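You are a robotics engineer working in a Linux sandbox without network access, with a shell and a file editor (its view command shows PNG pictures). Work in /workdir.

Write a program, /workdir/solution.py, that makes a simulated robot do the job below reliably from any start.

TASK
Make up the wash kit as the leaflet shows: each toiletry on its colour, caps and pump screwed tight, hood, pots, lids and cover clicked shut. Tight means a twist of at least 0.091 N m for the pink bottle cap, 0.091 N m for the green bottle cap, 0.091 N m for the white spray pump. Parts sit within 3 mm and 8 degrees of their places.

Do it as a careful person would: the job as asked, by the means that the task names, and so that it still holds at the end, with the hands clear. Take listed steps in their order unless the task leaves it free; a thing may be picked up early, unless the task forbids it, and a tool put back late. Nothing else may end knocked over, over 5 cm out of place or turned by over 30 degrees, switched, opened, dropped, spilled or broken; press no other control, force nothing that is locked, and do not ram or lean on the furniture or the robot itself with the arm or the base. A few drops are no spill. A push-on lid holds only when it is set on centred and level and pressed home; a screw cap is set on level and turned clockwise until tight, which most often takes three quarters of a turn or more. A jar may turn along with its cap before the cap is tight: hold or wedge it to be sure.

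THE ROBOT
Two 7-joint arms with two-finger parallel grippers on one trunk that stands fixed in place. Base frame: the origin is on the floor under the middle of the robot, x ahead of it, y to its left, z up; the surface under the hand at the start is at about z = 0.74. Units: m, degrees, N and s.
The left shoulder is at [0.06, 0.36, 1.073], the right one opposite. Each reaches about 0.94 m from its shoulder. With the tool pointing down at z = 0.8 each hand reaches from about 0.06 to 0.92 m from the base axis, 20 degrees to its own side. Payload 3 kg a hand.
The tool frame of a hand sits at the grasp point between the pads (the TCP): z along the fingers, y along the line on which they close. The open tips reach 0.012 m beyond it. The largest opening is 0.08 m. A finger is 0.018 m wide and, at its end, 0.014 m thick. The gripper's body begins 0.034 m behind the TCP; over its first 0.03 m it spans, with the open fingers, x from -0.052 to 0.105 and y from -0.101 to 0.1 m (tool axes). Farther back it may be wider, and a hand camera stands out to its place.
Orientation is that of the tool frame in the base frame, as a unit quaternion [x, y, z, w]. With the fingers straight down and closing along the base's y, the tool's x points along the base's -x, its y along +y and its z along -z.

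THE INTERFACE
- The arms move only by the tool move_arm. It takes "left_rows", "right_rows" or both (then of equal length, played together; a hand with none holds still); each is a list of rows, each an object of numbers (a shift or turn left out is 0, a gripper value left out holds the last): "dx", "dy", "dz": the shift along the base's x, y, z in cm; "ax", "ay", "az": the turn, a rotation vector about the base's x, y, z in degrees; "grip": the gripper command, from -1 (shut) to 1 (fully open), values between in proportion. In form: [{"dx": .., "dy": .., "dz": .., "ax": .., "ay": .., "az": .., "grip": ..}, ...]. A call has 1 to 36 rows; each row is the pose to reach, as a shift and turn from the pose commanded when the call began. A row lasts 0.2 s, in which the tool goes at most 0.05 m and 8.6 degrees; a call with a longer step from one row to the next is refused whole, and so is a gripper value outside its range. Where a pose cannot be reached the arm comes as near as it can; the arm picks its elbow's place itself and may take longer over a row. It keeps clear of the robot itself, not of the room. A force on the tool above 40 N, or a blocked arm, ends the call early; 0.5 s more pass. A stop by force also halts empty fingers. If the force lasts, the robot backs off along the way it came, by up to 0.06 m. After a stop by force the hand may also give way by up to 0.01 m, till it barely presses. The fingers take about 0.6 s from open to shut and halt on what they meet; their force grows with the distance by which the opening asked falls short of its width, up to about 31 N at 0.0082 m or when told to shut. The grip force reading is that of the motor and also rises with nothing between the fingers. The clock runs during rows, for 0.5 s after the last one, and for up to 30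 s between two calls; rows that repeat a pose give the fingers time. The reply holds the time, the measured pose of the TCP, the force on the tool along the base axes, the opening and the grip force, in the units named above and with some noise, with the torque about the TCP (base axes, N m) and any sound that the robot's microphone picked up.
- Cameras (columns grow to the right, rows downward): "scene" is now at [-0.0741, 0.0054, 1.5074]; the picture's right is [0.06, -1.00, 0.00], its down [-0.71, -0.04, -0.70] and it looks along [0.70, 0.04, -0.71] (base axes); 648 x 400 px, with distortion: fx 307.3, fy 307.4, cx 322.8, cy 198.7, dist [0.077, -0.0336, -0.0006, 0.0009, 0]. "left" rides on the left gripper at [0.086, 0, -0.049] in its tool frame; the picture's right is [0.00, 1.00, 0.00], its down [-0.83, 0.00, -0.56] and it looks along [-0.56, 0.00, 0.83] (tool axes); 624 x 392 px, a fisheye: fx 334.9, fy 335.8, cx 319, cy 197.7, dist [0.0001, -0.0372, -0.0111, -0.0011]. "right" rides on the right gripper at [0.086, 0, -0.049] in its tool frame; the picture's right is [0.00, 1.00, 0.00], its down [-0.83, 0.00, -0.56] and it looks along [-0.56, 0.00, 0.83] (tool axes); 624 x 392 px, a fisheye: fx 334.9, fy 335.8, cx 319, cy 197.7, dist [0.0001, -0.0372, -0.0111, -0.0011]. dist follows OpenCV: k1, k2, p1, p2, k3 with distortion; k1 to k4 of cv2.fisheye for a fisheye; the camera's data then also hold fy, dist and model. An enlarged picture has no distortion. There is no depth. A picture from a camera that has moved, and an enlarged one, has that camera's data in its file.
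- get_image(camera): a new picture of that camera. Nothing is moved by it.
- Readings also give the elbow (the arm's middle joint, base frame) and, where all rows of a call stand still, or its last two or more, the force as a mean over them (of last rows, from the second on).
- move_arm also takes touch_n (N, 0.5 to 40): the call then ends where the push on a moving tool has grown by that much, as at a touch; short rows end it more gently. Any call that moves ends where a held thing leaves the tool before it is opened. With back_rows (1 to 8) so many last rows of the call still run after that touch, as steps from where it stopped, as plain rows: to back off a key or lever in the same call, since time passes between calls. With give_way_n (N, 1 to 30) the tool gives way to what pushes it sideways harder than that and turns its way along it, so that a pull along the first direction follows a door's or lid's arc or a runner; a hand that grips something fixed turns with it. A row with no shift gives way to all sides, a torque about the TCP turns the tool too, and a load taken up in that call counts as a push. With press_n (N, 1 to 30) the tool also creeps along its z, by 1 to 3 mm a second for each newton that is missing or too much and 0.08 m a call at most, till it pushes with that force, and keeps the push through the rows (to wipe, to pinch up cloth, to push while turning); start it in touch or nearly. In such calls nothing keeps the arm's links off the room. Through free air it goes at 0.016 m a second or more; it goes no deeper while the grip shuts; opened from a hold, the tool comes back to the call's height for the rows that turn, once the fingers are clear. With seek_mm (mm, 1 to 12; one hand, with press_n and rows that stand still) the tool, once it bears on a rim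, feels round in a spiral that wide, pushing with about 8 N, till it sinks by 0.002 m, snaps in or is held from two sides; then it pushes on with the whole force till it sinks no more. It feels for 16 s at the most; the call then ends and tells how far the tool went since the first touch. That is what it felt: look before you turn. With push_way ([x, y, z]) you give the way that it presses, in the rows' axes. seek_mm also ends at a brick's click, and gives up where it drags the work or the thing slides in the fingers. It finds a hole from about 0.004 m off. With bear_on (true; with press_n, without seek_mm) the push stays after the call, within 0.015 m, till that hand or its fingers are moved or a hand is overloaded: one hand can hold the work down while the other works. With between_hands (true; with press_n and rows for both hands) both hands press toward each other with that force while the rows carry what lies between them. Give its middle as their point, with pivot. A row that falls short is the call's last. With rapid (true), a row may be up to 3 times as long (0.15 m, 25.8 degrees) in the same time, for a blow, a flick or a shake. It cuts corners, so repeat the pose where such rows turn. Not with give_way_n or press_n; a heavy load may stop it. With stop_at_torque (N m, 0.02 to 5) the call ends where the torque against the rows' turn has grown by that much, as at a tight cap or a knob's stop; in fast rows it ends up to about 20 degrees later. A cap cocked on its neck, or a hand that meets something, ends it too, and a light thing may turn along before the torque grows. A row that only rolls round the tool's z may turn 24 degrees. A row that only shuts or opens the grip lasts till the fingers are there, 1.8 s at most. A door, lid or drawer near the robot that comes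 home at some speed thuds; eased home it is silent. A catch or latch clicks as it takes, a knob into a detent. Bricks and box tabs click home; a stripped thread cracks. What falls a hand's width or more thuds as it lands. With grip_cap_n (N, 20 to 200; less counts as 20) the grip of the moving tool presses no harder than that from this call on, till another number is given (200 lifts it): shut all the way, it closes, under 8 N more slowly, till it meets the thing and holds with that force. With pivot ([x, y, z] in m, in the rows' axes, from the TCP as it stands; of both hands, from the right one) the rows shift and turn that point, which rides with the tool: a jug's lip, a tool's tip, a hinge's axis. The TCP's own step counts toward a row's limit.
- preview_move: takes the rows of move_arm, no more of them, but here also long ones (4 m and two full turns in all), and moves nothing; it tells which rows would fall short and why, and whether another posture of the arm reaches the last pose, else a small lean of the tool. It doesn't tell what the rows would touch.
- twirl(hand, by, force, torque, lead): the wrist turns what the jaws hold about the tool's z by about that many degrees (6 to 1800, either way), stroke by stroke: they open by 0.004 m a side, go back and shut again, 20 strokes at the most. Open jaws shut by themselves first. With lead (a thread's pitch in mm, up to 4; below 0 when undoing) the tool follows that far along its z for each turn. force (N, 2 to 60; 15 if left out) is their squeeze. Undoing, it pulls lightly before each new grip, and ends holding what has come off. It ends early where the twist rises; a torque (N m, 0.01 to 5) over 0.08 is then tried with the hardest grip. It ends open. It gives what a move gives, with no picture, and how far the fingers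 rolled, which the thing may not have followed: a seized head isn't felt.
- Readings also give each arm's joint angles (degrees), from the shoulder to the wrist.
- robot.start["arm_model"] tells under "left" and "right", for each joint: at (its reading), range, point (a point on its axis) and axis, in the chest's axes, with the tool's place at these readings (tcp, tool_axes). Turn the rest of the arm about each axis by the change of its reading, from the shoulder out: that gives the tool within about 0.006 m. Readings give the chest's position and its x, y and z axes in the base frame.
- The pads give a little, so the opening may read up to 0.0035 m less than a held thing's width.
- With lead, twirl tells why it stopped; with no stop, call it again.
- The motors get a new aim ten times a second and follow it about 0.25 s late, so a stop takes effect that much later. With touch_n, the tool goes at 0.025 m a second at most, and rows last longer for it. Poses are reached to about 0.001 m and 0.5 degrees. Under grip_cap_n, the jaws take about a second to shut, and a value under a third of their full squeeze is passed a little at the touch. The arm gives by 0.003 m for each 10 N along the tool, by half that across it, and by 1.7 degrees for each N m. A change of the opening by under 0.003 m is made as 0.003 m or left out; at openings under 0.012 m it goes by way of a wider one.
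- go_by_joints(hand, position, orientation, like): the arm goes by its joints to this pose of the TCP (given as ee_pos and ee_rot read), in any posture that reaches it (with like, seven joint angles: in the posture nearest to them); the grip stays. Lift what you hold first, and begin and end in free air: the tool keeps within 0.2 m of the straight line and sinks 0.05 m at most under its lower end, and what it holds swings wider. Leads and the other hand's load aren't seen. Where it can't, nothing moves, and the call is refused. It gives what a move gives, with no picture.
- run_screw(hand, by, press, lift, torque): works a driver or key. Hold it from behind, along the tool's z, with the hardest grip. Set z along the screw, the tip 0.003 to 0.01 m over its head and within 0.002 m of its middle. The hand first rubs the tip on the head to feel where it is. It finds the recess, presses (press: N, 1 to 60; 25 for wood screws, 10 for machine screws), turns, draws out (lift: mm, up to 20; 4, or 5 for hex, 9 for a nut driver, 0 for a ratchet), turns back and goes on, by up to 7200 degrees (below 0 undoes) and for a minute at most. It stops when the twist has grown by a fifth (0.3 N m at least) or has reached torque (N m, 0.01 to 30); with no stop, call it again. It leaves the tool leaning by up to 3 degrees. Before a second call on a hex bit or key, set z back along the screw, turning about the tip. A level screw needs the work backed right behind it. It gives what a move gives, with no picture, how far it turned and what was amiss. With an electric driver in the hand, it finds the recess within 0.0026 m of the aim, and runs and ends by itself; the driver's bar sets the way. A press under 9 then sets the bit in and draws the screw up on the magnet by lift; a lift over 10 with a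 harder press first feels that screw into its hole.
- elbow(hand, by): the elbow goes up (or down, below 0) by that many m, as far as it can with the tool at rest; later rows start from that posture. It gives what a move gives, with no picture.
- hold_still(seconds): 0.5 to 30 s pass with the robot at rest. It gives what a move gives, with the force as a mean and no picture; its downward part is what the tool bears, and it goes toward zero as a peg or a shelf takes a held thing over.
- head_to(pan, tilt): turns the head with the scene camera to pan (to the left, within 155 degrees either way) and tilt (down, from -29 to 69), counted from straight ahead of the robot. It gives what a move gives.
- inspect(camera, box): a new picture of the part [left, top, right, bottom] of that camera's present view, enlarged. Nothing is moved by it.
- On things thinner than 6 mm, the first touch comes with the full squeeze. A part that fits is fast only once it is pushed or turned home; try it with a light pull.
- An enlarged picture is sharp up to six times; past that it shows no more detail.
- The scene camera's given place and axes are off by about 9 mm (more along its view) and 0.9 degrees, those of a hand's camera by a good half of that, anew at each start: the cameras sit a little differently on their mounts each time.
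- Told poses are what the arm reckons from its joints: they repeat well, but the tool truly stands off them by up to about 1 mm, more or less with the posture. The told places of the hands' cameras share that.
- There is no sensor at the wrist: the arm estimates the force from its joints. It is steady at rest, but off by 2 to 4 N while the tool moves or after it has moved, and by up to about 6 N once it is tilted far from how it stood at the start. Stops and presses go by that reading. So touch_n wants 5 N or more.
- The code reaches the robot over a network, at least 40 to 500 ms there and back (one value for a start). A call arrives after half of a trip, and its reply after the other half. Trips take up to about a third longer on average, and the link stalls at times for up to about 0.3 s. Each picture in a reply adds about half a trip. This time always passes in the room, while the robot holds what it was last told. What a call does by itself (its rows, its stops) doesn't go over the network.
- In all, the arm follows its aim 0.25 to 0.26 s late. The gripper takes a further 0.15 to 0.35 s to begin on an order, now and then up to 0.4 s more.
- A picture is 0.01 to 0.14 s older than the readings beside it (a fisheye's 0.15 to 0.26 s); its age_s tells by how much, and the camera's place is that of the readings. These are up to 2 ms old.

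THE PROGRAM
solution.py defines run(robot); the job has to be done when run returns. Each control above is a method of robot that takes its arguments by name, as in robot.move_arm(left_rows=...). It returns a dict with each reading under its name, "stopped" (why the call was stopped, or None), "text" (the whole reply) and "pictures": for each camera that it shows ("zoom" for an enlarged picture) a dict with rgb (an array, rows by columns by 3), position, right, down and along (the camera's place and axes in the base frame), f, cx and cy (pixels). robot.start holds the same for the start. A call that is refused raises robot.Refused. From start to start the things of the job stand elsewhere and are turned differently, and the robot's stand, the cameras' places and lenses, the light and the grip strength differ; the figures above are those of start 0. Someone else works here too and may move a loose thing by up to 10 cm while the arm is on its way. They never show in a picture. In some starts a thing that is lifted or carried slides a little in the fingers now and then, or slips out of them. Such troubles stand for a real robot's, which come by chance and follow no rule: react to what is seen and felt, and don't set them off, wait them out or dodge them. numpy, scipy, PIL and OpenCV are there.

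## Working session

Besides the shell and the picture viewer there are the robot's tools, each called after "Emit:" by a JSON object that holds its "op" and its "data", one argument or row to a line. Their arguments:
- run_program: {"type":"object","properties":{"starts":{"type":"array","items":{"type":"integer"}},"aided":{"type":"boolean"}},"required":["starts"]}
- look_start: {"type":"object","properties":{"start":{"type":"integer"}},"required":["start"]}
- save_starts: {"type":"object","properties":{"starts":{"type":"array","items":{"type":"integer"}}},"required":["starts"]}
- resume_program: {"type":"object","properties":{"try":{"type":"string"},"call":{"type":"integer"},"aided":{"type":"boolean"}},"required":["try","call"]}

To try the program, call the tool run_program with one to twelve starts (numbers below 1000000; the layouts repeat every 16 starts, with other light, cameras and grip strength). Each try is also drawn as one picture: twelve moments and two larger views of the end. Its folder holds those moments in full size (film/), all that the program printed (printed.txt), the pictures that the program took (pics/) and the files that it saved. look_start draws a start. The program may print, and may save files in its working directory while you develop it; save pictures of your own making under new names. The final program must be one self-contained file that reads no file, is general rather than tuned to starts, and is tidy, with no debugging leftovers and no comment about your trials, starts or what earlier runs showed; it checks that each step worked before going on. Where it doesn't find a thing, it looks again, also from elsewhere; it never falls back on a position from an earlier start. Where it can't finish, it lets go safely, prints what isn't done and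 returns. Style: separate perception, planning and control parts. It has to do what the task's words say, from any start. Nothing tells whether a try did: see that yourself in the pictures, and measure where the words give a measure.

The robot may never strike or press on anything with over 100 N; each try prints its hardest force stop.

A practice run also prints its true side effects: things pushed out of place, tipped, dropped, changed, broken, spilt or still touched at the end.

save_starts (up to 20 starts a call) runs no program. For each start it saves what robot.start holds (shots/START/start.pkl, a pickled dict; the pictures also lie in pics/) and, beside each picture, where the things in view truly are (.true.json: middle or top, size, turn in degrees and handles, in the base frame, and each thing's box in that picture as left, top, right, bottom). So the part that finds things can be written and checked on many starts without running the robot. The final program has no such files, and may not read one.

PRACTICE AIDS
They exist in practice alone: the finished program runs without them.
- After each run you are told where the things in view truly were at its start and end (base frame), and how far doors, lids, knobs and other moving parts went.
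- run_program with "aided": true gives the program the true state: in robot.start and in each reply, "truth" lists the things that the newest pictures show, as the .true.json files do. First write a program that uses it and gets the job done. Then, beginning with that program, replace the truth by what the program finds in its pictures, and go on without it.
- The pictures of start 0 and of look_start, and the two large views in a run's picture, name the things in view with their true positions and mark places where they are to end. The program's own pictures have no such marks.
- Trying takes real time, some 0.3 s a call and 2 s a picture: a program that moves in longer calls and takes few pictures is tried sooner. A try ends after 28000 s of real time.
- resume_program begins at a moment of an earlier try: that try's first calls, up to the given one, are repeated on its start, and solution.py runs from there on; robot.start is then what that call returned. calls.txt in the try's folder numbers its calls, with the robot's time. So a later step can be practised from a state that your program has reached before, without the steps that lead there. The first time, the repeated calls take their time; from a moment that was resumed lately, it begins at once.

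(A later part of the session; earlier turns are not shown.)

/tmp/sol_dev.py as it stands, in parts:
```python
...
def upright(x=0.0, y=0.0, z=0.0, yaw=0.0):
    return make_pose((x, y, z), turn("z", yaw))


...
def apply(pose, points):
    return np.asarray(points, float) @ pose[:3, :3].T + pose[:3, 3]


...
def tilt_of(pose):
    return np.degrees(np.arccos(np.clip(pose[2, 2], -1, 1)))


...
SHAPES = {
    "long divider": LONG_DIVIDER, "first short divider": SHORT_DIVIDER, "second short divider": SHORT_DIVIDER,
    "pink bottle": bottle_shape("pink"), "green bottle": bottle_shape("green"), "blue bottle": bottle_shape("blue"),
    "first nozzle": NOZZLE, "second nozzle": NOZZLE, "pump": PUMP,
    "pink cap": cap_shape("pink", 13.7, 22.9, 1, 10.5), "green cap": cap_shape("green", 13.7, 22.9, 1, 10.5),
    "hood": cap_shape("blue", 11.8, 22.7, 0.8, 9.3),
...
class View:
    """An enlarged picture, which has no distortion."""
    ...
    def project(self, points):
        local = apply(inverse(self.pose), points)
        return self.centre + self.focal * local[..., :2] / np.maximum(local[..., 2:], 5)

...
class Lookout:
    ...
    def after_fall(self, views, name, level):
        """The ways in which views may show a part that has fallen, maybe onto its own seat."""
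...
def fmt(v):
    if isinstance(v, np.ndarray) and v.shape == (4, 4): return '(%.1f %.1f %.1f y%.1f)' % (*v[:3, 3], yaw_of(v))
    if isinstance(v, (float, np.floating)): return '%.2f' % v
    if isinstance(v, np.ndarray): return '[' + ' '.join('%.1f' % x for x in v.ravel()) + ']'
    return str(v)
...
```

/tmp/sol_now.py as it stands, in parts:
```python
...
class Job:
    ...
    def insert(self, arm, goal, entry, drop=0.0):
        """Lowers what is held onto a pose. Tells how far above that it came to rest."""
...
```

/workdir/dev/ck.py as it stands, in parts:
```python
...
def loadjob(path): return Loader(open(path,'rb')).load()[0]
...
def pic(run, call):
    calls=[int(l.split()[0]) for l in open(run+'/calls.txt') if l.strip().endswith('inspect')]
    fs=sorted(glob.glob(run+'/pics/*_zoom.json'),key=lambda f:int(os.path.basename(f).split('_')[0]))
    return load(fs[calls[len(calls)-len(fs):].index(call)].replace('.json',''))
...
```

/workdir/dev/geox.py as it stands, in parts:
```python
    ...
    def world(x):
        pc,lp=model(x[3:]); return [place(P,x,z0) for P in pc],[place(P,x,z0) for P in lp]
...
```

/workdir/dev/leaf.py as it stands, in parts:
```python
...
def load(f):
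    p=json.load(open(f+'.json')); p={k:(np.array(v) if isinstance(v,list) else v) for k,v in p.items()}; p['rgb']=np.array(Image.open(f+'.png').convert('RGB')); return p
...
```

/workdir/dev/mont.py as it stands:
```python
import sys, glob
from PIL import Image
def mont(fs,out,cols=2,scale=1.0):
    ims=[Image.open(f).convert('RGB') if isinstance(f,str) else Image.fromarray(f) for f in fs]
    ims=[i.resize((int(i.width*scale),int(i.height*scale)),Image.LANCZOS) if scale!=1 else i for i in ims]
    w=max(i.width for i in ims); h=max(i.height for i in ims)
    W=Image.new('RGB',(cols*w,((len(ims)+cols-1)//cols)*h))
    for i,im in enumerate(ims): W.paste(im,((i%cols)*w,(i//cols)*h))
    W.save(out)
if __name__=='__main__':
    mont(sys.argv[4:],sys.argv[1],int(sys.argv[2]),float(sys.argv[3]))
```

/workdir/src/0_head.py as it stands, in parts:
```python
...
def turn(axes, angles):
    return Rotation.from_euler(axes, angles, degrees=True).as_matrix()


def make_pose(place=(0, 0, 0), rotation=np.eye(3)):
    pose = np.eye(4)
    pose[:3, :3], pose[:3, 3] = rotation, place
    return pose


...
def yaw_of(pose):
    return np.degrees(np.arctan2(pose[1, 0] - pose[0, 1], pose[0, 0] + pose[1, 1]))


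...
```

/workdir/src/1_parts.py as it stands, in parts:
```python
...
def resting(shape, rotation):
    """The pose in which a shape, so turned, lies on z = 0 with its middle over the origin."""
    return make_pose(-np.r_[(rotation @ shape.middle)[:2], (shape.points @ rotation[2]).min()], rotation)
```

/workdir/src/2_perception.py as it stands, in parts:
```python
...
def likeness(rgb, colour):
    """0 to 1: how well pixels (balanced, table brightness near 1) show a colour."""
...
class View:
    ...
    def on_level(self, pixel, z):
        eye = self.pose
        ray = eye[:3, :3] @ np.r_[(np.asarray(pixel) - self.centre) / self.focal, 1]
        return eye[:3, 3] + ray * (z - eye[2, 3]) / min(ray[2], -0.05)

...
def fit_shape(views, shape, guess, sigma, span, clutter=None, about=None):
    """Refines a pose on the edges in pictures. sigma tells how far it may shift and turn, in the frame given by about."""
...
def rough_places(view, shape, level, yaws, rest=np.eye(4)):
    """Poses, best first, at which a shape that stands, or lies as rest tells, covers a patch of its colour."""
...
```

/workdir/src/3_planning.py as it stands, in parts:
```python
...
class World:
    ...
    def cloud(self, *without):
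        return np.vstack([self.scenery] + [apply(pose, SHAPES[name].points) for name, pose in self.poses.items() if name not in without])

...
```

View /workdir/runs/050_start71/film.png

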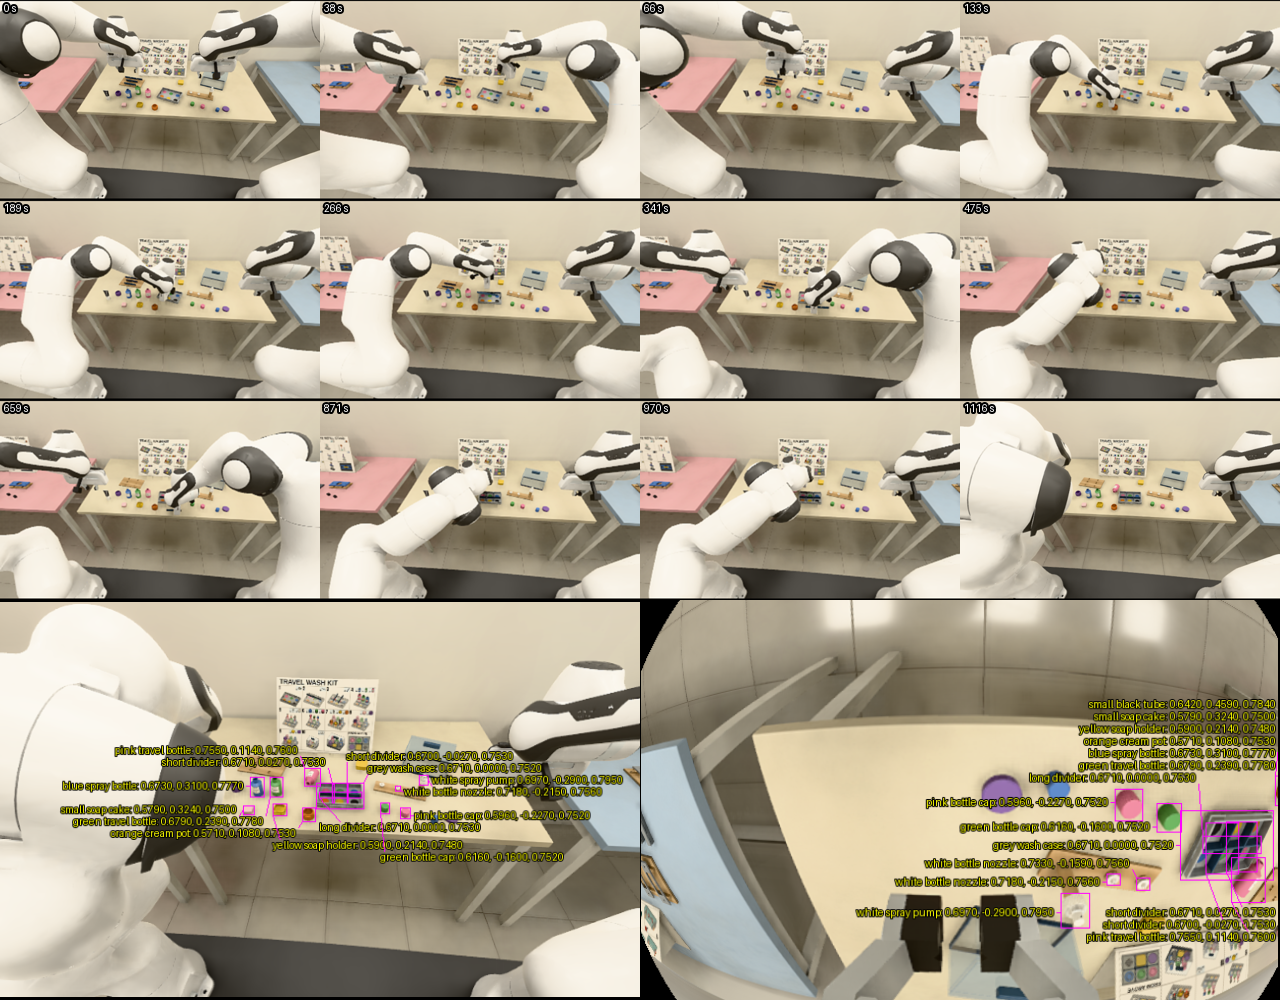

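```bash
cd /workdir; sed -n 325,340p runs/050_start71/log.txt | cut -c1-400; sed -n 355,366p runs/050_start71/calls.txt | cut -c1-300; cat dev/ck.py; ls runs/050_start72/pics | sed -n 60,100p
```

```text
#352     seated 0.07 (697.3 54.3 743.2 y-90.4)
#352     option 0.67 0.70 (788.6 90.9 758.9 y-105.9) 89.39 ['fallen']
#352     option 0.67 0.69 (788.6 90.9 758.9 y-105.9) 89.39 ['fallen']
#352     option 0.66 0.69 (788.6 90.9 758.9 y-105.9) 89.39 ['fallen']
#352     option 0.66 0.69 (788.6 90.9 758.9 y-105.8) 89.37 ['fallen']
#352   identified pink bottle (788.6 90.9 758.9 y-105.9) 0.67 fallen ERR [-0.3 0.1] -180
#353   righting pink bottle left take [-15.9 17.4 0.0] put [-150.9 -72.0 0.0] tilts 89.39 0.00 [0.0 9.2 43.7] (730.0 160.0 739.3 y119.1) 0
#357   took pink bottle error [0.4 0.1 0.0] 19.20 j[ 64  33 -30] m[602 -54  18   5] | w38.9 f[-0.9 1.3 -1.8] 
#358   in hand pink bottle 0.71 [-0.3 0.4 0.7] [-0.1 -0.4 -0.1]
      true move pink travel bottle [753.0 101.0 760.0] -> [729.0 160.0 799.0] tilt 0 yaw -74.0
#361   carried pink bottle 0.71 0.95 [0.8 0.5 -0.1] [2.1 -3.7 0.1]
      stopped #362 stopped in row 3 (left hand): the arm was blocked (forearm on something outside); the commanded pose is now the measured one
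#362 TROUBLE the left hand was stopped: stopped in row 3 (left hand): the arm was blocked (forearm on something outside); the commanded pose is now the measured one | w38.9 f[1.1 1.3 -4.2] 
      true move pink travel bottle [729.0 160.0 794.0] -> [753.0 100.0 796.0] tilt 90 yaw 74.0
      true move pink travel bottle [753.0 101.0 796.0] -> [753.0 101.0 760.0] tilt 90 yaw 74.0
#369   saw case (670.3 0.2 739.2 y-90.4) 1.00 moved [-0.3 -0.1 -0.1] -0.08 ERR [-0.7 0.2] -0
355 764.0 s move_arm
356 765.2 s move_arm
357 766.6 s move_arm
358 766.8 s inspect
359 776.0 s move_arm
360 777.4 s move_arm
361 777.5 s inspect
362 778.8 s move_arm
363 787.8 s move_arm
364 788.9 s move_arm
365 790.1 s move_arm
366 792.8 s move_arm
import sys, glob, pickle, json
sys.path.insert(0,'/workdir/dev')
src=''.join(open(f).read() for f in sorted(glob.glob('/workdir/src/[0-9]*.py')))+open('/workdir/dev/devrun.py').read()
open('/tmp/sol_dev.py','w').write(src); sys.path.insert(0,'/tmp')
from sol_dev import *
from mont import mont
from PIL import Image
def loadjob(path): return Loader(open(path,'rb')).load()[0]
def load(f):
    f=f.replace('.png','')
    p=json.load(open(f+'.json')); p={k:(np.array(v) if isinstance(v,list) else v) for k,v in p.items()}; p['rgb']=np.array(Image.open(f+'.png').convert('RGB')); return p
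def draw(view,sight,im=None):
    im=view.picture['rgb'].copy() if im is None else im
    if sight is not None and sight.edges is not None:
        e=sight.edges; m=abs(e.misfit(view,sight.pose))<max(.4,1.6/view.scale(sight.pose[:3,3]))
        for q,ok,s in zip(view.project(apply(sight.pose,e.points)),m,e.strength): cv2.circle(im,tuple(np.rint(q).astype(int)),2,(0,255,255) if ok and s>.5 else (255,0,0),-1)
    return im
import re, os
def pic(run, call):
    calls=[int(l.split()[0]) for l in open(run+'/calls.txt') if l.strip().endswith('inspect')]
    fs=sorted(glob.glob(run+'/pics/*_zoom.json'),key=lambda f:int(os.path.basename(f).split('_')[0]))
    return load(fs[calls[len(calls)-len(fs):].index(call)].replace('.json',''))
def saws(run, name):
    out=[]; side='left'
    for l in open(run+'/log.txt'):
        m=re.match(r'#(\d+) +saw (.*?) \((\S+) (\S+) (\S+) y(\S+)\) (\S+)',l)
        if m and name in m[2]: out.append((int(m[1]),m[2],upright(*map(float,m.groups()[2:6])),float(m[7])))
    return out
082_zoom.png
084_zoom.json
084_zoom.png
088_zoom.json
088_zoom.png
092_zoom.json
092_zoom.png
095_zoom.json
095_zoom.png
100_zoom.json
100_zoom.png
104_zoom.json
104_zoom.png
112_zoom.json
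112_zoom.png
115_zoom.json
115_zoom.png
124_zoom.json
124_zoom.png
126_zoom.json
126_zoom.png
128_zoom.json
128_zoom.png
131_zoom.json
131_zoom.png
136_zoom.json
136_zoom.png
138_zoom.json
138_zoom.png
139_zoom.json
139_zoom.png
146_zoom.json
146_zoom.png
148_zoom.json
148_zoom.png
150_zoom.json
150_zoom.png
153_zoom.json
153_zoom.png
155_zoom.json
155_zoom.png
```

```bash
cd /workdir; cat dev/devrun.py | head -120; grep -o "^#[0-9]* .*j\[[^]]*\] m\[[^]]*\]" runs/050_start71/log.txt | cut -c1-200 | head -80
```

```text
# ---- development only
import pickle, time, traceback, os, io
np.set_printoptions(precision=2, suppress=True, linewidth=220)
TRUE = {"case": "grey wash case", "long divider": "long divider", "first short divider": "short divider", "second short divider": "short divider",
        "pink bottle": "pink travel bottle", "green bottle": "green travel bottle", "blue bottle": "blue spray bottle", "first nozzle": "white bottle nozzle",
        "second nozzle": "white bottle nozzle", "pump": "white spray pump", "pink cap": "pink bottle cap", "green cap": "green bottle cap", "hood": "blue spray hood",
        "orange pot": "orange cream pot", "soap holder": "yellow soap holder", "tube": "small black tube", "soap": "small soap cake", "purple pot": "purple cream pot"}
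class Counting:
    def __init__(self, robot, n): self.r, self.n, self.start, self.Refused, self.truth, self.t, self.all = robot, n, robot.start, robot.Refused, [], 0, {}
    def __getattr__(self, name):
        f = getattr(self.r, name)
        def call(**kw):
            self.n += 1
            r = f(**kw)
            self.t = r.get('time_s', self.t)
            if r.get('truth'):
                self.truth = r['truth']
                for t in self.truth:
                    if t['name'] in ('short divider', 'white bottle nozzle'): continue
                    c = 1000 * np.array(t['centre']); old = self.all.get(t['name'])
                    if old is not None and np.linalg.norm(c - old) > 6: log('      true move %s %s -> %s tilt %s yaw %s' % (t['name'], fmt(old), fmt(c), t.get('tilt'), t.get('yaw')))
                    self.all[t['name']] = c
            for l in r['text'].split('\n'):
                if l.startswith('heard'): log('      #%d %s' % (self.n, l))
            if r.get('stopped') and 'as much as was asked' not in r['stopped'] and 'torque grew' not in r['stopped']: log('      stopped #%d %s' % (self.n, r['stopped'][:150]))
            if name == 'preview_move' and any('fall short' in k for k in r): log('      preview #%d %s' % (self.n, ' '.join(r['text'].split())[:420]))
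            return r
        return call
ROBOT = None; LOG = None
def log(line):
    global LOG
    if ROBOT is None: return print(line)
    LOG = LOG or open('log.txt', 'w'); LOG.write(line + '\n'); LOG.flush()
def fmt(v):
    if isinstance(v, np.ndarray) and v.shape == (4, 4): return '(%.1f %.1f %.1f y%.1f)' % (*v[:3, 3], yaw_of(v))
    if isinstance(v, (float, np.floating)): return '%.2f' % v
    if isinstance(v, np.ndarray): return '[' + ' '.join('%.1f' % x for x in v.ravel()) + ']'
    return str(v)
def note(*a, arm=None, view=None, sighting=None, name=None, pose=None, held=None, first=False):
    if held:
        ts = [t for t in ROBOT.truth if t['name'] == TRUE.get(held)] if ROBOT else []
        if ts:
            t = min(ts, key=lambda t: np.linalg.norm(1000 * np.array(t['centre']) - arm.pose[:3, 3]))
            c = apply(inverse(arm.pose), 1000 * np.array(t['centre']))
            if first: arm.grasp.true0 = c
            elif hasattr(arm.grasp, 'true0') and (np.linalg.norm(c - arm.grasp.true0) > 2.2 or t.get('tilt', 0) > 2): log('      TRUE SLIDE %s %s tilt %s' % (held, fmt(c - arm.grasp.true0), t.get('tilt')))
        return
    line = '#%d ' % (ROBOT.n if ROBOT else 0) + ' '.join(fmt(v) for v in a)
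    if arm:
        if 'took' in line or 'pressed 8' in line: line += ' j%s m%s' % (np.rint(arm.reply[arm.side + '_joint angles'][4:]).astype(int), np.rint(arm.reach.posture(arm.pose)).astype(int))
        line += ' | w%.1f f%s %s' % (arm.width, fmt(arm.force), 'touch' if 'as much as was asked' in str(arm.stopped) else 'twist' if 'torque grew' in str(arm.stopped) else '')
    if pose is not None and ROBOT:
        ts = [t for t in ROBOT.truth if t['name'] == TRUE.get(name)]
        if ts:
            t = min(ts, key=lambda t: np.linalg.norm(1000 * np.array(t['centre'][:2]) - pose[:2, 3]))
            line += ' ERR %s %s' % (fmt(pose[:2, 3] - 1000 * np.array(t['centre'][:2])), '%.0f' % wrap(yaw_of(pose) - t['yaw'], SHAPES[name].symmetry) if SHAPES[name].symmetry else '')
    log(line)
    if view is not None and ROBOT:
        im = view.picture['rgb'].copy()
        if sighting is not None and sighting.edges is not None:
            e = sighting.edges; m = abs(e.misfit(view, sighting.pose)) < max(.4, 1.6 / view.scale(sighting.pose[:3, 3]))
            for q, ok, s in zip(view.project(apply(sighting.pose, e.points)), m, e.strength):
                cv2.circle(im, tuple(np.rint(q).astype(int)), 2, (0, 255, 255) if ok and s > .5 else (255, 0, 0), -1)
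        cv2.putText(im, '#%d' % ROBOT.n, (5, 25), 0, .8, (255, 0, 255), 2)
        cv2.imwrite('fit%04d%s.jpg' % (ROBOT.n, 'c' if name == 'case' else ''), im[..., ::-1])
class Saver(pickle.Pickler):
    def persistent_id(self, o):
        if isinstance(o, Counting): return ('robot',)
        if isinstance(o, type) and globals().get(o.__name__) is o and o.__module__ == Job.__module__: return ('class', o.__name__)
        if isinstance(o, np.ndarray) and o.ndim == 3 and o.dtype == np.uint8: return ('picture', o.shape)
class Loader(pickle.Unpickler):
    def persistent_load(self, p):
        return ROBOT if p[0] == 'robot' else globals()[p[1]] if p[0] == 'class' else np.zeros(p[1], np.uint8)
def save(job, k):
    with open('ck%02d.pkl' % k, 'wb') as f: Saver(f).dump((job, k, ROBOT.n))
def run(robot):
    global ROBOT
    ROBOT = Counting(robot, 0)
    if RESUME: job, first, ROBOT.n = Loader(open(RESUME, 'rb')).load()
    else: job, first = Job(ROBOT), 0
    job.__dict__.setdefault('amiss', {})
    for k, (step, *arguments) in enumerate(job.steps()):
        if first <= k <= LAST:
            t = time.process_time()
            try: step(*arguments)
            except Exception:
                log(traceback.format_exc()); print('FAILED step', k, arguments[-1:], traceback.format_exc().strip().split('\n')[-1][:150]); break
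            save(job, k + 1); log('== step %d done; resume ck%02d at call %d; t %.0f cpu %.0f' % (k, k + 1, ROBOT.n, ROBOT.t, time.process_time() - t))
    if 'EXTRA' in globals(): EXTRA(job)
    elif LAST > 30:
        try: job.withdraw(); print("amiss", [n for n in job.amiss if job.amiss[n]], "left", [n for n in FITTINGS if n not in job.done])
        except Exception: log(traceback.format_exc())
def angles_of(tool):
    return Rotation.from_matrix(tool[:3, :3] @ DOWN).as_euler("ZYX", degrees=True) * (1, -1, 1)
#72   took green bottle error [0.0 0.3 -0.0] 32.60 j[-18  41   6] m[577 -40  40   0]
#87   took case error [0.4 0.3 -0.7] 33.10 j[-37  45 -58] m[598  34  39   0]
#97   took second short divider error [-0.2 -0.4 0.1] 32.50 j[-30  53 -84] m[665  53  49   0]
#111   took long divider error [-0.0 0.0 0.3] 33.40 j[-31  63 -88] m[703  53  59   0]
#139   took long divider error [-0.8 0.4 1.4] 32.80 j[-26  51 -51] m[632  14  49  11]
#144   took long divider error [0.3 0.5 -0.3] 32.90 j[ 50  36 -17] m[552  21  46  65]
#171   took long divider error [0.2 -0.2 -0.3] 33.00 j[-16  26 -47] m[504 -13  26   0]
#201   took first short divider error [0.6 -0.4 0.5] 33.20 j[  52   61 -121] m[665  55  49   0]
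#225   took second short divider error [0.5 0.6 -0.4] 33.10 j[  52   55 -125] m[622  54  42   0]
#239   took second short divider error [0.1 -0.4 -0.4] 32.50 j[  59   63 -124] m[662  55  49   0]
#269   took second short divider error [-0.3 -0.5 2.2] 33.00 j[52 74  6] m[685 -68  63  -4]
#274   took second short divider error [0.3 0.0 -0.1] 33.00 j[ 61  43 -22] m[554  21  46  65]
#301   took second short divider error [0.2 0.7 -0.0] 32.60 j[  2  26 -59] m[508 -13  26   0]
#331   took pink bottle error [-0.3 -0.4 0.2] 33.20 j[ 40  47 -26] m[571 -43  40   0]
#357   took pink bottle error [0.4 0.1 0.0] 19.20 j[ 64  33 -30] m[602 -54  18   5]
#380   took pink bottle error [0.1 0.1 -0.0] 19.70 j[ 68  35 -31] m[602 -54  18   5]
#406   took pink bottle error [0.5 0.4 0.4] 19.80 j[ 72  37 -35] m[596 -51  17   4]
#430   took pink bottle error [-0.1 0.5 -0.2] 19.80 j[ 71  38 -34] m[602 -50  19   3]
#449   took pink bottle error [0.4 -0.4 0.1] 19.10 j[ 69  37 -34] m[602 -50  19   2]
#469   took pink bottle error [-0.0 -0.7 -0.4] 19.70 j[ 66  34 -32] m[601 -51  18   3]
#493   took pink bottle error [0.0 -0.0 0.1] 19.40 j[ 65  34 -32] m[601 -52  18   3]
```

```bash
cd /workdir; for d in runs/043_start49 runs/043_start52 runs/040_start20 runs/040_start21; do echo $d; grep -o "j\[[^]]*\]" $d/log.txt | tr -d 'j[]' | awk '{printf "%s ", $1}'; echo; done
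cat > solution.py <<'EOF'
import numpy as np
def show(tag, r):
    print(tag, r['stopped'], np.round(r['left_ee_pos'],3), np.round(r['left_joint angles']), np.round(r['left_elbow'],3), np.round(r['left_wrist_force'],1))
def run(robot):
    r = robot.hold_still(seconds=0.5); show('at', r)
    r = robot.elbow(hand='left', by=0.5); show('elbow', r); print(r['text'][:600])
    r = robot.move_arm(left_rows=[dict(dz=-0.5), dict(dz=-1.0), dict(dz=-1.5), dict(dz=-1.8)], touch_n=6); show('down', r)
EOF
python3 - <<'EOF'
import pickle
s=pickle.load(open('/workdir/shots/0/start.pkl','rb'))
import pprint
pprint.pprint(s['arm_model'], width=200)
EOF
```

```text
runs/043_start49
-5 -4 -18 -22 -21 -21 -23 -12 -8 -7 -30 -28 -14 -26 -22 -5 -10 -12 -4 -2 -9 -10 -6 -6 -36 -31 -6 -5 18 14 8 11 -40 -58 -3 7 -4 -34 -6 -8 
runs/043_start52
-9 -19 -20 -23 -24 -23 -29 -18 -14 -11 -32 -28 -16 -27 -22 -8 -12 1 -8 -4 0 -1 -45 -31 -3 -55 19 16 18 25 -4 -57 11 6 3 -28 0 -6 17 8 
runs/040_start20
-5 -21 -22 -20 -20 -22 -23 -11 -9 -5 -30 -29 -19 -28 -20 -14 -18 -5 -8 -4 1 -2 -45 -10 -4 -16 0 11 -3 0 0 -7 -56 5 -4 -7 -36 5 -11 
runs/040_start21
-13 -31 -12 -18 -23 -26 -13 -24 -11 -8 -3 -34 -32 -20 -31 -24 -14 -12 -8 -5 -5 -3 1 -4 -4 -5 -2 -16 4 10 -3 -1 0 -49 -67 -16 -17 -19 -46 -25 -20 -23 
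{'left': {'at': [5.28, -24.84, 7.21, 144.15, 3.49, 60.57, 10.21],
          'axis': [[0.0, 0.0, -1.0], [0.0921, 0.9958, 0.0], [0.4183, -0.0387, -0.9075], [0.2047, 0.9774, 0.0527], [-0.8574, 0.1531, 0.4914], [0.1755, 0.9845, -0.0004], [0.0001, 0.0004, 1.0]],
          'point': [[0.06, 0.36, 0.0], [0.06, 0.36, 0.0], [-0.0722, 0.3722, 0.2868], [0.0008, 0.3551, 0.3211], [0.369, 0.2843, 0.2042], [0.369, 0.2843, 0.2042], [0.4556, 0.2688, 0.0971]],
          'range': [[-164.0, 164.0], [-99.0, 99.0], [-164.0, 164.0], [6.0, 174.0], [-164.0, 164.0], [-33.0, 179.0], [-209.0, 119.0]],
          'slides': [False, False, False, False, False, False, False],
          'tcp': [0.4556, 0.2687, -0.0029],
          'tool_axes': [[-1.0, -0.0018, 0.0001], [-0.0018, 1.0, -0.0004], [-0.0001, -0.0004, -1.0]]},
 'right': {'at': [4.93, 5.05, 4.84, 117.65, -0.48, 57.35, 9.94],
           'axis': [[0.0, 0.0, 1.0], [-0.086, 0.9963, 0.0], [0.0877, 0.0076, 0.9961], [-0.1694, 0.9855, 0.0074], [0.8289, 0.1466, -0.5399], [-0.1739, 0.9848, 0.0004], [-0.0006, 0.0003, -1.0]],
           'point': [[0.06, -0.36, 0.0], [0.06, -0.36, 0.0], [0.0877, -0.3576, 0.3148], [0.1687, -0.3436, 0.3075], [0.531, -0.2803, 0.1696], [0.531, -0.2803, 0.1696], [0.6176, -0.265, 0.0626]],
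           'range': [[-164.0, 164.0], [-99.0, 99.0], [-164.0, 164.0], [6.0, 174.0], [-164.0, 164.0], [-33.0, 179.0], [-209.0, 119.0]],
           'slides': [False, False, False, False, False, False, False],
           'tcp': [0.6175, -0.265, -0.0374],
           'tool_axes': [[-1.0, -0.0013, 0.0006], [-0.0013, 1.0, 0.0003], [-0.0006, 0.0003, -1.0]]}}
```

Emit:
{"op": "resume_program", "data": {
  "try": "050_start71",
  "call": 361,
  "aided": true
}}

```text
start 71: the program crashed; ended at 779 s after 2 calls; force stops 0; side effects: wk pink is still touched; picture: runs/051_start71/film.png
truly, at the start (base frame, m): grey wash case middle [0.696, 0.001, 0.752], turned -109.0 degrees; long divider middle [0.885, 0.318, 0.757], turned -101.0 degrees; short divider middle [0.845, 0.325, 0.757], turned -101.0 degrees; short divider middle [0.806, 0.332, 0.757], turned -101.0 degrees; pink travel bottle middle [0.686, 0.164, 0.777], turned -79.0 degrees; white bottle nozzle middle [0.733, -0.159, 0.756], turned -105.0 degrees; green travel bottle middle [0.714, 0.246, 0.777], turned -102.0 degrees; white bottle nozzle middle [0.718, -0.215, 0.756], turned -105.0 degrees; blue spray bottle middle [0.673, 0.31, 0.777], turned -103.0 degrees; orange cream pot middle [0.569, 0.103, 0.753], turned -102.0 degrees; yellow soap holder middle [0.59, 0.214, 0.748], turned -93.0 degrees; small soap cake middle [0.579, 0.324, 0.75], turned -85.0 degrees; small black tube middle [0.642, 0.459, 0.784], turned -90.0 degrees; pink bottle cap middle [0.596, -0.227, 0.752], turned -55.0 degrees; green bottle cap middle [0.616, -0.16, 0.752], turned -88.0 degrees; white spray pump middle [0.697, -0.29, 0.795], turned -105.0 degrees
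truly, at the end (base frame, m): grey wash case middle [0.671, 0.0, 0.752], turned -90.0 degrees; long divider middle [0.671, 0.0, 0.753], turned 90.0 degrees; short divider middle [0.671, 0.027, 0.753], turned 0.0 degrees; short divider middle [0.67, -0.027, 0.753], turned -1.0 degrees; pink travel bottle middle [0.729, 0.16, 0.796], turned -74.0 degrees; white bottle nozzle middle [0.733, -0.159, 0.756], turned -105.0 degrees; green travel bottle middle [0.679, 0.239, 0.778], turned -102.0 degrees; white bottle nozzle middle [0.718, -0.215, 0.756], turned -105.0 degrees; blue spray bottle middle [0.673, 0.31, 0.777], turned -103.0 degrees; orange cream pot middle [0.569, 0.103, 0.753], turned -102.0 degrees; yellow soap holder middle [0.59, 0.214, 0.748], turned -93.0 degrees; small soap cake middle [0.579, 0.324, 0.75], turned -85.0 degrees; small black tube middle [0.642, 0.459, 0.784], turned -90.0 degrees; pink bottle cap middle [0.596, -0.227, 0.752], turned -55.0 degrees; green bottle cap middle [0.616, -0.16, 0.752], turned -88.0 degrees; white spray pump middle [0.697, -0.29, 0.795], turned -105.0 degrees
at None [0.722 0.156 0.804] [-92. -97. 112. 110.  17.   3. -91.] [0.148 0.053 1.002] [ 1.   1.6 -4.2]
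Traceback (most recent call last):
  File "solution.py", line 6, in run
    r = robot.elbow(hand='left', by=0.5); show('elbow', r); print(r['text'][:600])
Refused: 0.5 is not a number from -0.4 to 0.4
```

```bash
cd /workdir; cat > solution.py <<'EOF'
import numpy as np
def show(tag, r):
    print(tag, r['stopped'], r['time_s'], np.round(r['left_ee_pos'],3), np.round(r['left_joint angles']), np.round(r['left_elbow'],3), np.round(r['left_wrist_force'],1))
def run(robot):
    r = robot.hold_still(seconds=0.5); show('at', r)
    r = robot.elbow(hand='left', by=0.4); show('elbow', r); print(r['text'][:300])
    r = robot.elbow(hand='left', by=0.4); show('elbow', r)
    r = robot.move_arm(left_rows=[dict(dz=-0.5), dict(dz=-1.0), dict(dz=-1.5), dict(dz=-1.8)], touch_n=6); show('down', r)
EOF
```

```text
(no output)
```

Emit:
{"op": "resume_program", "data": {
  "try": "050_start71",
  "call": 361,
  "aided": true
}}

```text
start 71: the program ran to its end; ended at 785 s after 4 calls; force stops 0; side effects: wk pink is still touched; picture: runs/052_start71/film.png
truly, at the start (base frame, m): grey wash case middle [0.696, 0.001, 0.752], turned -109.0 degrees; long divider middle [0.885, 0.318, 0.757], turned -101.0 degrees; short divider middle [0.845, 0.325, 0.757], turned -101.0 degrees; short divider middle [0.806, 0.332, 0.757], turned -101.0 degrees; pink travel bottle middle [0.686, 0.164, 0.777], turned -79.0 degrees; white bottle nozzle middle [0.733, -0.159, 0.756], turned -105.0 degrees; green travel bottle middle [0.714, 0.246, 0.777], turned -102.0 degrees; white bottle nozzle middle [0.718, -0.215, 0.756], turned -105.0 degrees; blue spray bottle middle [0.673, 0.31, 0.777], turned -103.0 degrees; orange cream pot middle [0.569, 0.103, 0.753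], turned -102.0 degrees; yellow soap holder middle [0.59, 0.214, 0.748], turned -93.0 degrees; small soap cake middle [0.579, 0.324, 0.75], turned -85.0 degrees; small black tube middle [0.642, 0.459, 0.784], turned -90.0 degrees; pink bottle cap middle [0.596, -0.227, 0.752], turned -55.0 degrees; green bottle cap middle [0.616, -0.16, 0.752], turned -88.0 degrees; white spray pump middle [0.697, -0.29, 0.795], turned -105.0 degrees
truly, at the end (base frame, m): grey wash case middle [0.671, 0.0, 0.752], turned -90.0 degrees; long divider middle [0.671, 0.0, 0.753], turned 90.0 degrees; short divider middle [0.671, 0.027, 0.753], turned 0.0 degrees; short divider middle [0.67, -0.027, 0.753], turned -1.0 degrees; pink travel bottle middle [0.729, 0.159, 0.778], turned -74.0 degrees; white bottle nozzle middle [0.733, -0.159, 0.756], turned -105.0 degrees; green travel bottle middle [0.679, 0.239, 0.778], turned -102.0 degrees; white bottle nozzle middle [0.718, -0.215, 0.756], turned -105.0 degrees; blue spray bottle middle [0.673, 0.31, 0.777], turned -103.0 degrees; orange cream pot middle [0.569, 0.103, 0.753], turned -102.0 degrees; small soap cake middle [0.579, 0.324, 0.75], turned -85.0 degrees; small black tube middle [0.642, 0.459, 0.784], turned -90.0 degrees; pink bottle cap middle [0.596, -0.227, 0.752], turned -55.0 degrees; green bottle cap middle [0.616, -0.16, 0.752], turned -88.0 degrees; white spray pump middle [0.697, -0.29, 0.795], turned -105.0 degrees; blue spray hood middle [0.572, -0.321, 0.751], turned -96.0 degrees
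at None 778.8 [0.722 0.156 0.804] [-92. -97. 112. 110.  17.   3. -91.] [0.148 0.053 1.002] [ 1.   1.6 -4.2]
elbow None 781.8 [0.722 0.156 0.804] [-125.  -53.  147.  102.  -95.   39.  -25.] [0.265 0.143 1.207] [ 1.2  1.7 -3.8]
time_s: 781.8
left_ee_pos: [0.7218, 0.1555, 0.8037]
left_ee_rot: [0.782, 0.203, 0.571, -0.148]
left_wrist_force: [1.2, 1.7, -3.8]
left_wrist_torque: [0.61, 0.06, 0.26]
left_gripper_width: 0.0389
left_gripper_force: 19.5
left_joint angles: [-124.7, -53.2, 146.9, 102.3, -95.1, 39.4, -25.0]
left_elbow:
elbow None 783.3 [0.722 0.156 0.804] [-138.  -48.  163.  103. -104.   49.  -27.] [0.291 0.187 1.225] [ 2.2  1.9 -3.4]
down None 784.8 [0.722 0.156 0.786] [-133.  -52.  157.  101. -100.   46.  -25.] [0.285 0.165 1.206] [ 3.4  1.8 -4.3]
```

```bash
cd /workdir; python3 - <<'EOF'
import sys; sys.path.insert(0,'dev')
from ck import *
job=loadjob('runs/050_start72/ck20.pkl')
print(job.world.poses['cover'][:3,3], yaw_of(job.world.poses['cover']), job.world.poses['second short divider'][:3,3])
ims=[pic('runs/050_start72',c)['rgb'] for c in (268,270,272,286,288,292)]
ims=[cv2.resize(i,(624,624)) for i in ims]
cv2.imwrite('/tmp/m72.png', np.vstack([np.hstack(ims[:3]),np.hstack(ims[3:])])[...,::-1])
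EOF
```

```text
[ 820.68 -326.02  739.73] -104.65979829721168 [ 751.65 -331.94  756.91]
```

View /tmp/m72.png

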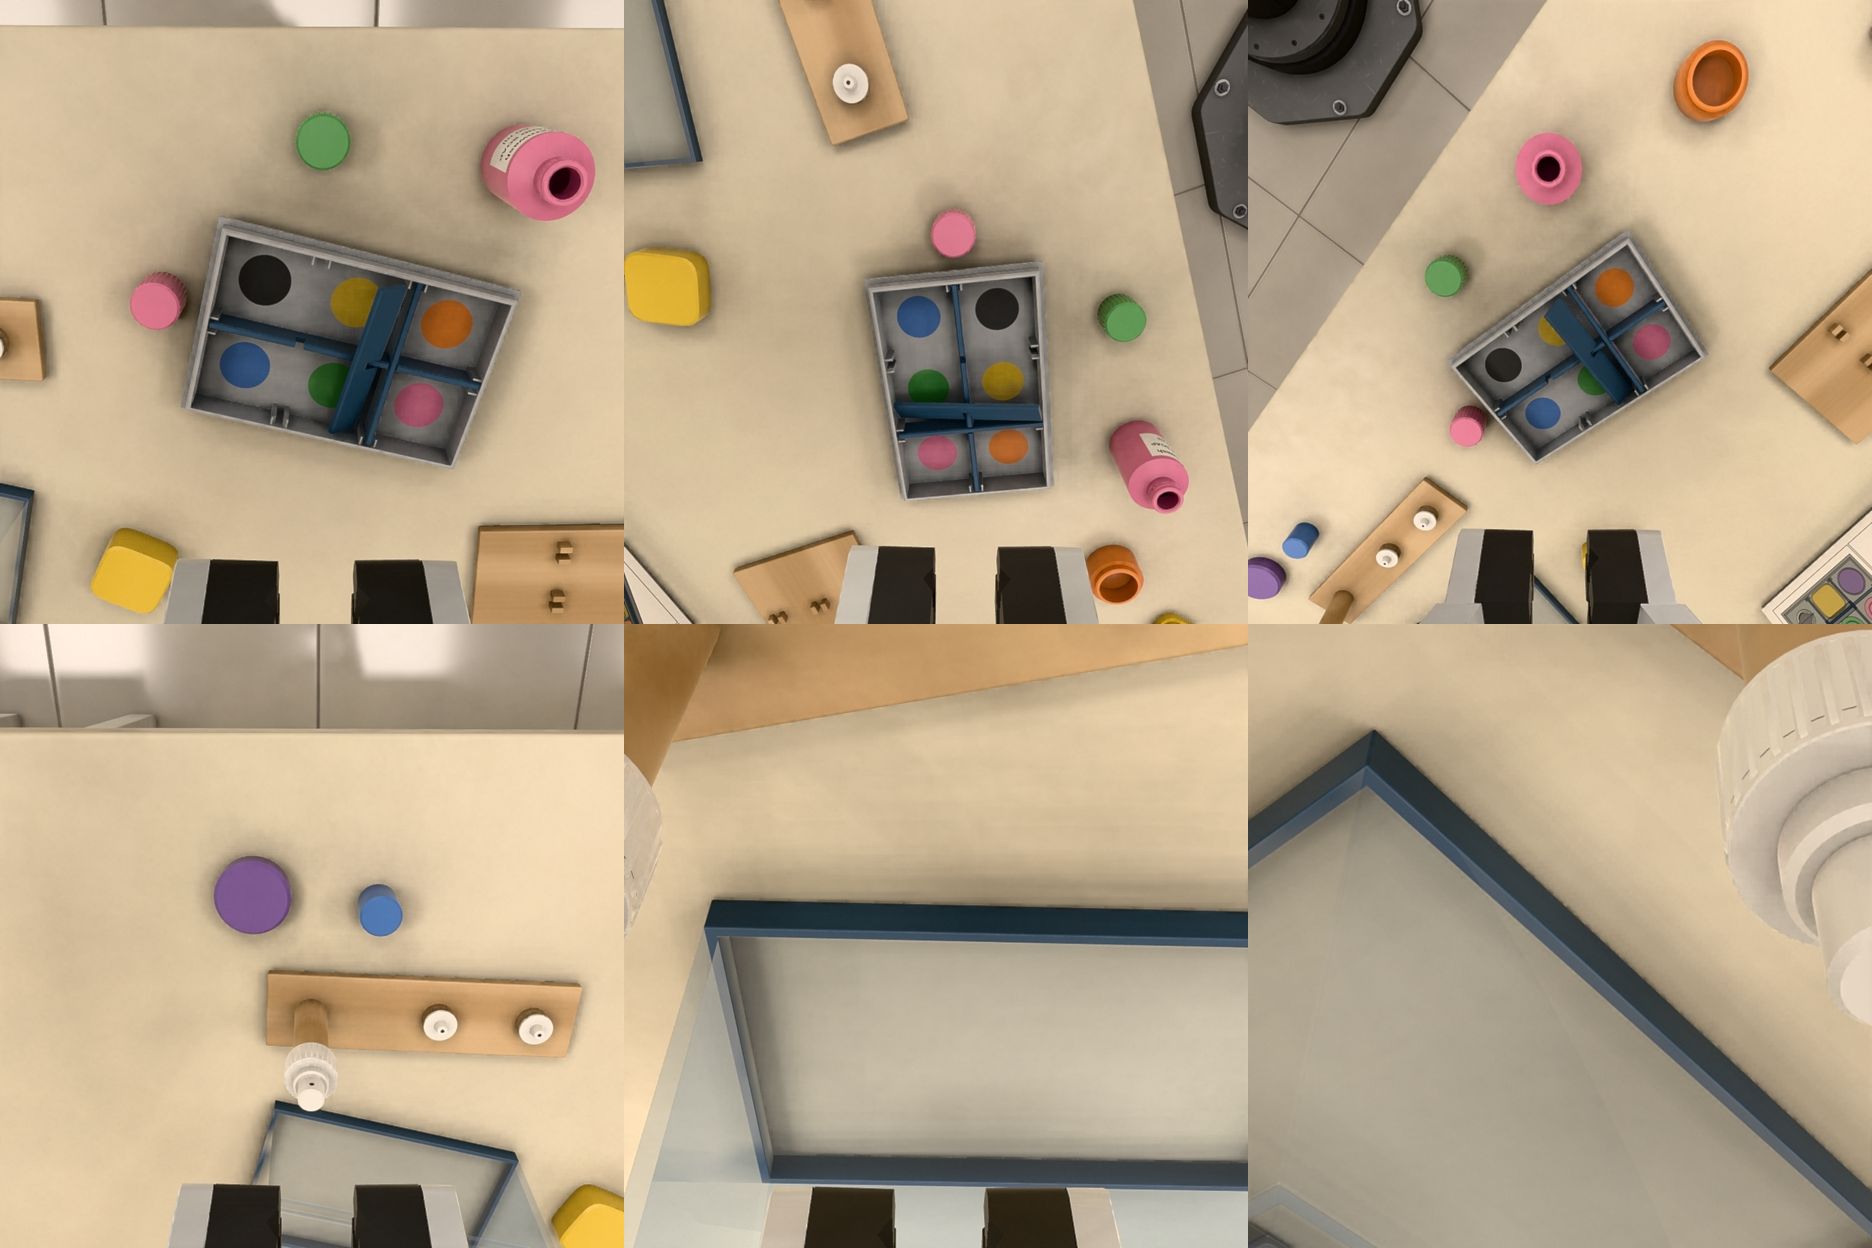

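```bash
cd /workdir; cat > dev/t72.py <<'EOF'
import sys; sys.path.insert(0,'dev')
from ck import *
import sol_dev, time
job=loadjob('runs/050_start72/ck20.pkl'); w=job.world; name='second short divider'
w.poses[name]=upright(688.3,-6.7,740,-21.7); w.bases[name]='rack'
arm=job.crew.right
views=[View(pic('runs/050_start72',c),arm.camera) for c in (268,270,272)]
for vs in (views[:2],views):
    t=time.time()
    opts=job.lookout.after_fall(vs,name,arm.table)
    print(len(opts), time.time()-t)
    for s,p,b in sorted(opts,key=lambda o:-o[0].merit)[:5]: print('%.2f'%s.support, fmt(s.pose), apply(s.pose,SHAPES[name].middle), '%.0f'%tilt_of(s.pose), b)
ims=[]
for v in views:
    im=v.picture['rgb'].copy()
    for s,p,b in sorted(opts,key=lambda o:-o[0].merit)[:1]:
        cv2.polylines(im,[cv2.convexHull(v.project(apply(s.pose,SHAPES[name].corners)).astype(np.int32))],True,(255,0,0),1)
    ims.append(cv2.resize(im,(624,624)))
cv2.imwrite('/tmp/m72.png', np.hstack(ims)[...,::-1])
EOF
python3 dev/t72.py
```

```text
#0     seated 0.16 (673.2 -56.4 743.3 y-13.1)
0 1.6653227806091309
#0     seated 0.18 (673.4 -56.4 743.8 y-13.1)
0 2.9438416957855225
```

```bash
cd /workdir; cat >> dev/t72.py <<'EOF'
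shape=SHAPES[name]; clutter=w.cloud('cover',name); case=w.poses['case']
for tilt in (30,50,-50,70,-70,90):
  for dy in (-10,0,10):
    mid=views[0].on_level((367,358),760)
    g=upright(mid[0],mid[1]+dy,760,-21)@make_pose(rotation=turn('x',tilt))@upright(*-shape.middle)
    s=fit_shape(views,shape,g,(12,12,12,10,10,8),8,clutter); s=fit_shape(views,shape,s.pose,(12,12,12,10,10,8),2,clutter)
    print(tilt,dy,'%.2f'%s.support,apply(s.pose,shape.middle),'%.0f %.0f'%(tilt_of(s.pose),yaw_of(s.pose)))
for v in views:
    for tilt in (0,90):
        ps=rough_places(v,shape,arm.table,np.arange(0,360 if tilt else 180,400/shape.radius),resting(shape,turn('x',tilt)))
        print(tilt,[ (np.rint(apply(p,shape.middle)), round(yaw_of(p))) for p in ps])
cv2.imwrite('/tmp/m72.png', np.hstack([cv2.resize(255*likeness(v.image,'navy'),(624,624)) for v in views]))
EOF
python3 dev/t72.py
```

```text
#0     seated 0.16 (673.2 -56.4 743.3 y-13.1)
0 1.7204718589782715
#0     seated 0.18 (673.4 -56.4 743.8 y-13.1)
0 3.191588878631592
30 -10 0.83 [683.61 -19.34 752.73] 34 -15
30 0 0.89 [687.22  -5.33 753.32] 20 -19
30 10 0.94 [686.64  -3.27 752.82] 14 -19
50 -10 0.99 [684.16 -18.67 763.32] 58 -21
50 0 0.99 [684.16 -18.67 763.32] 58 -21
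50 10 0.81 [684.8   -9.45 767.54] 38 -18
-50 -10 0.83 [683.61 -18.11 759.37] 39 -17
-50 0 0.94 [683.81 -15.78 764.81] 84 -15
-50 10 0.92 [684.73 -14.5  762.03] 83 -18
70 -10 0.99 [684.2  -18.68 763.3 ] 58 -21
70 0 0.92 [684.76 -14.61 762.12] 93 -21
70 10 0.92 [684.75 -14.63 762.18] 93 -21
-70 -10 0.93 [682.58 -17.38 769.69] 69 -9
-70 0 0.92 [684.75 -14.48 761.98] 85 -18
-70 10 0.92 [684.7  -14.58 762.22] 86 -18
90 -10 0.98 [684.12 -18.63 763.32] 58 -21
90 0 0.92 [684.68 -14.67 762.35] 94 -21
90 10 0.91 [684.81 -14.46 761.91] 94 -21
0 [(array([689.,  -2., 750.]), 77), (array([675., -56., 750.]), 77), (array([676., -57., 750.]), 69), (array([875., -13., 750.]), 92)]
90 [(array([693.,  -8., 742.]), 168), (array([687., -21., 742.]), -107), (array([684., -22., 742.]), 77), (array([ 888., -114.,  742.]), 168), (array([890.,  26., 742.]), -169)]
0 [(array([677., -49., 750.]), 77), (array([675., -56., 750.]), 77), (array([815., 124., 750.]), 61), (array([ 777., -263.,  750.]), 77), (array([673., 179., 750.]), 84), (array([ 493., -118.,  750.]), 84)]
90 [(array([689.,  -2., 742.]), 168), (array([812., 131., 742.]), 61), (array([682., 182., 742.]), -100), (array([679., -83., 742.]), -8), (array([676., -87., 742.]), -16)]
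0 [(array([688.,  -4., 750.]), 77), (array([674., -61., 750.]), 77), (array([674., -61., 750.]), 77), (array([ 796., -236.,  750.]), 130), (array([402.,  34., 750.]), 38), (array([395.,  28., 750.]), 38), (array([417.,  14., 750.]), 77), (array([ 872., -229.,  750.]), 38)]
90 [(array([689., -22., 742.]), 168), (array([690., -23., 742.]), 168), (array([ 874., -168.,  742.]), -39), (array([417.,  18., 742.]), -107), (array([417.,  14., 742.]), 77), (array([ 768., -259.,  742.]), 122), (array([416.,  14., 742.]), -107), (array([ 607., -371.,  742.]), -84), (array([677., -84., 742.]), 168)][ WARN:0@9.782] global loadsave.cpp:1063 imwrite_ Unsupported depth image for selected encoder is fallbacked to CV_8U.
```

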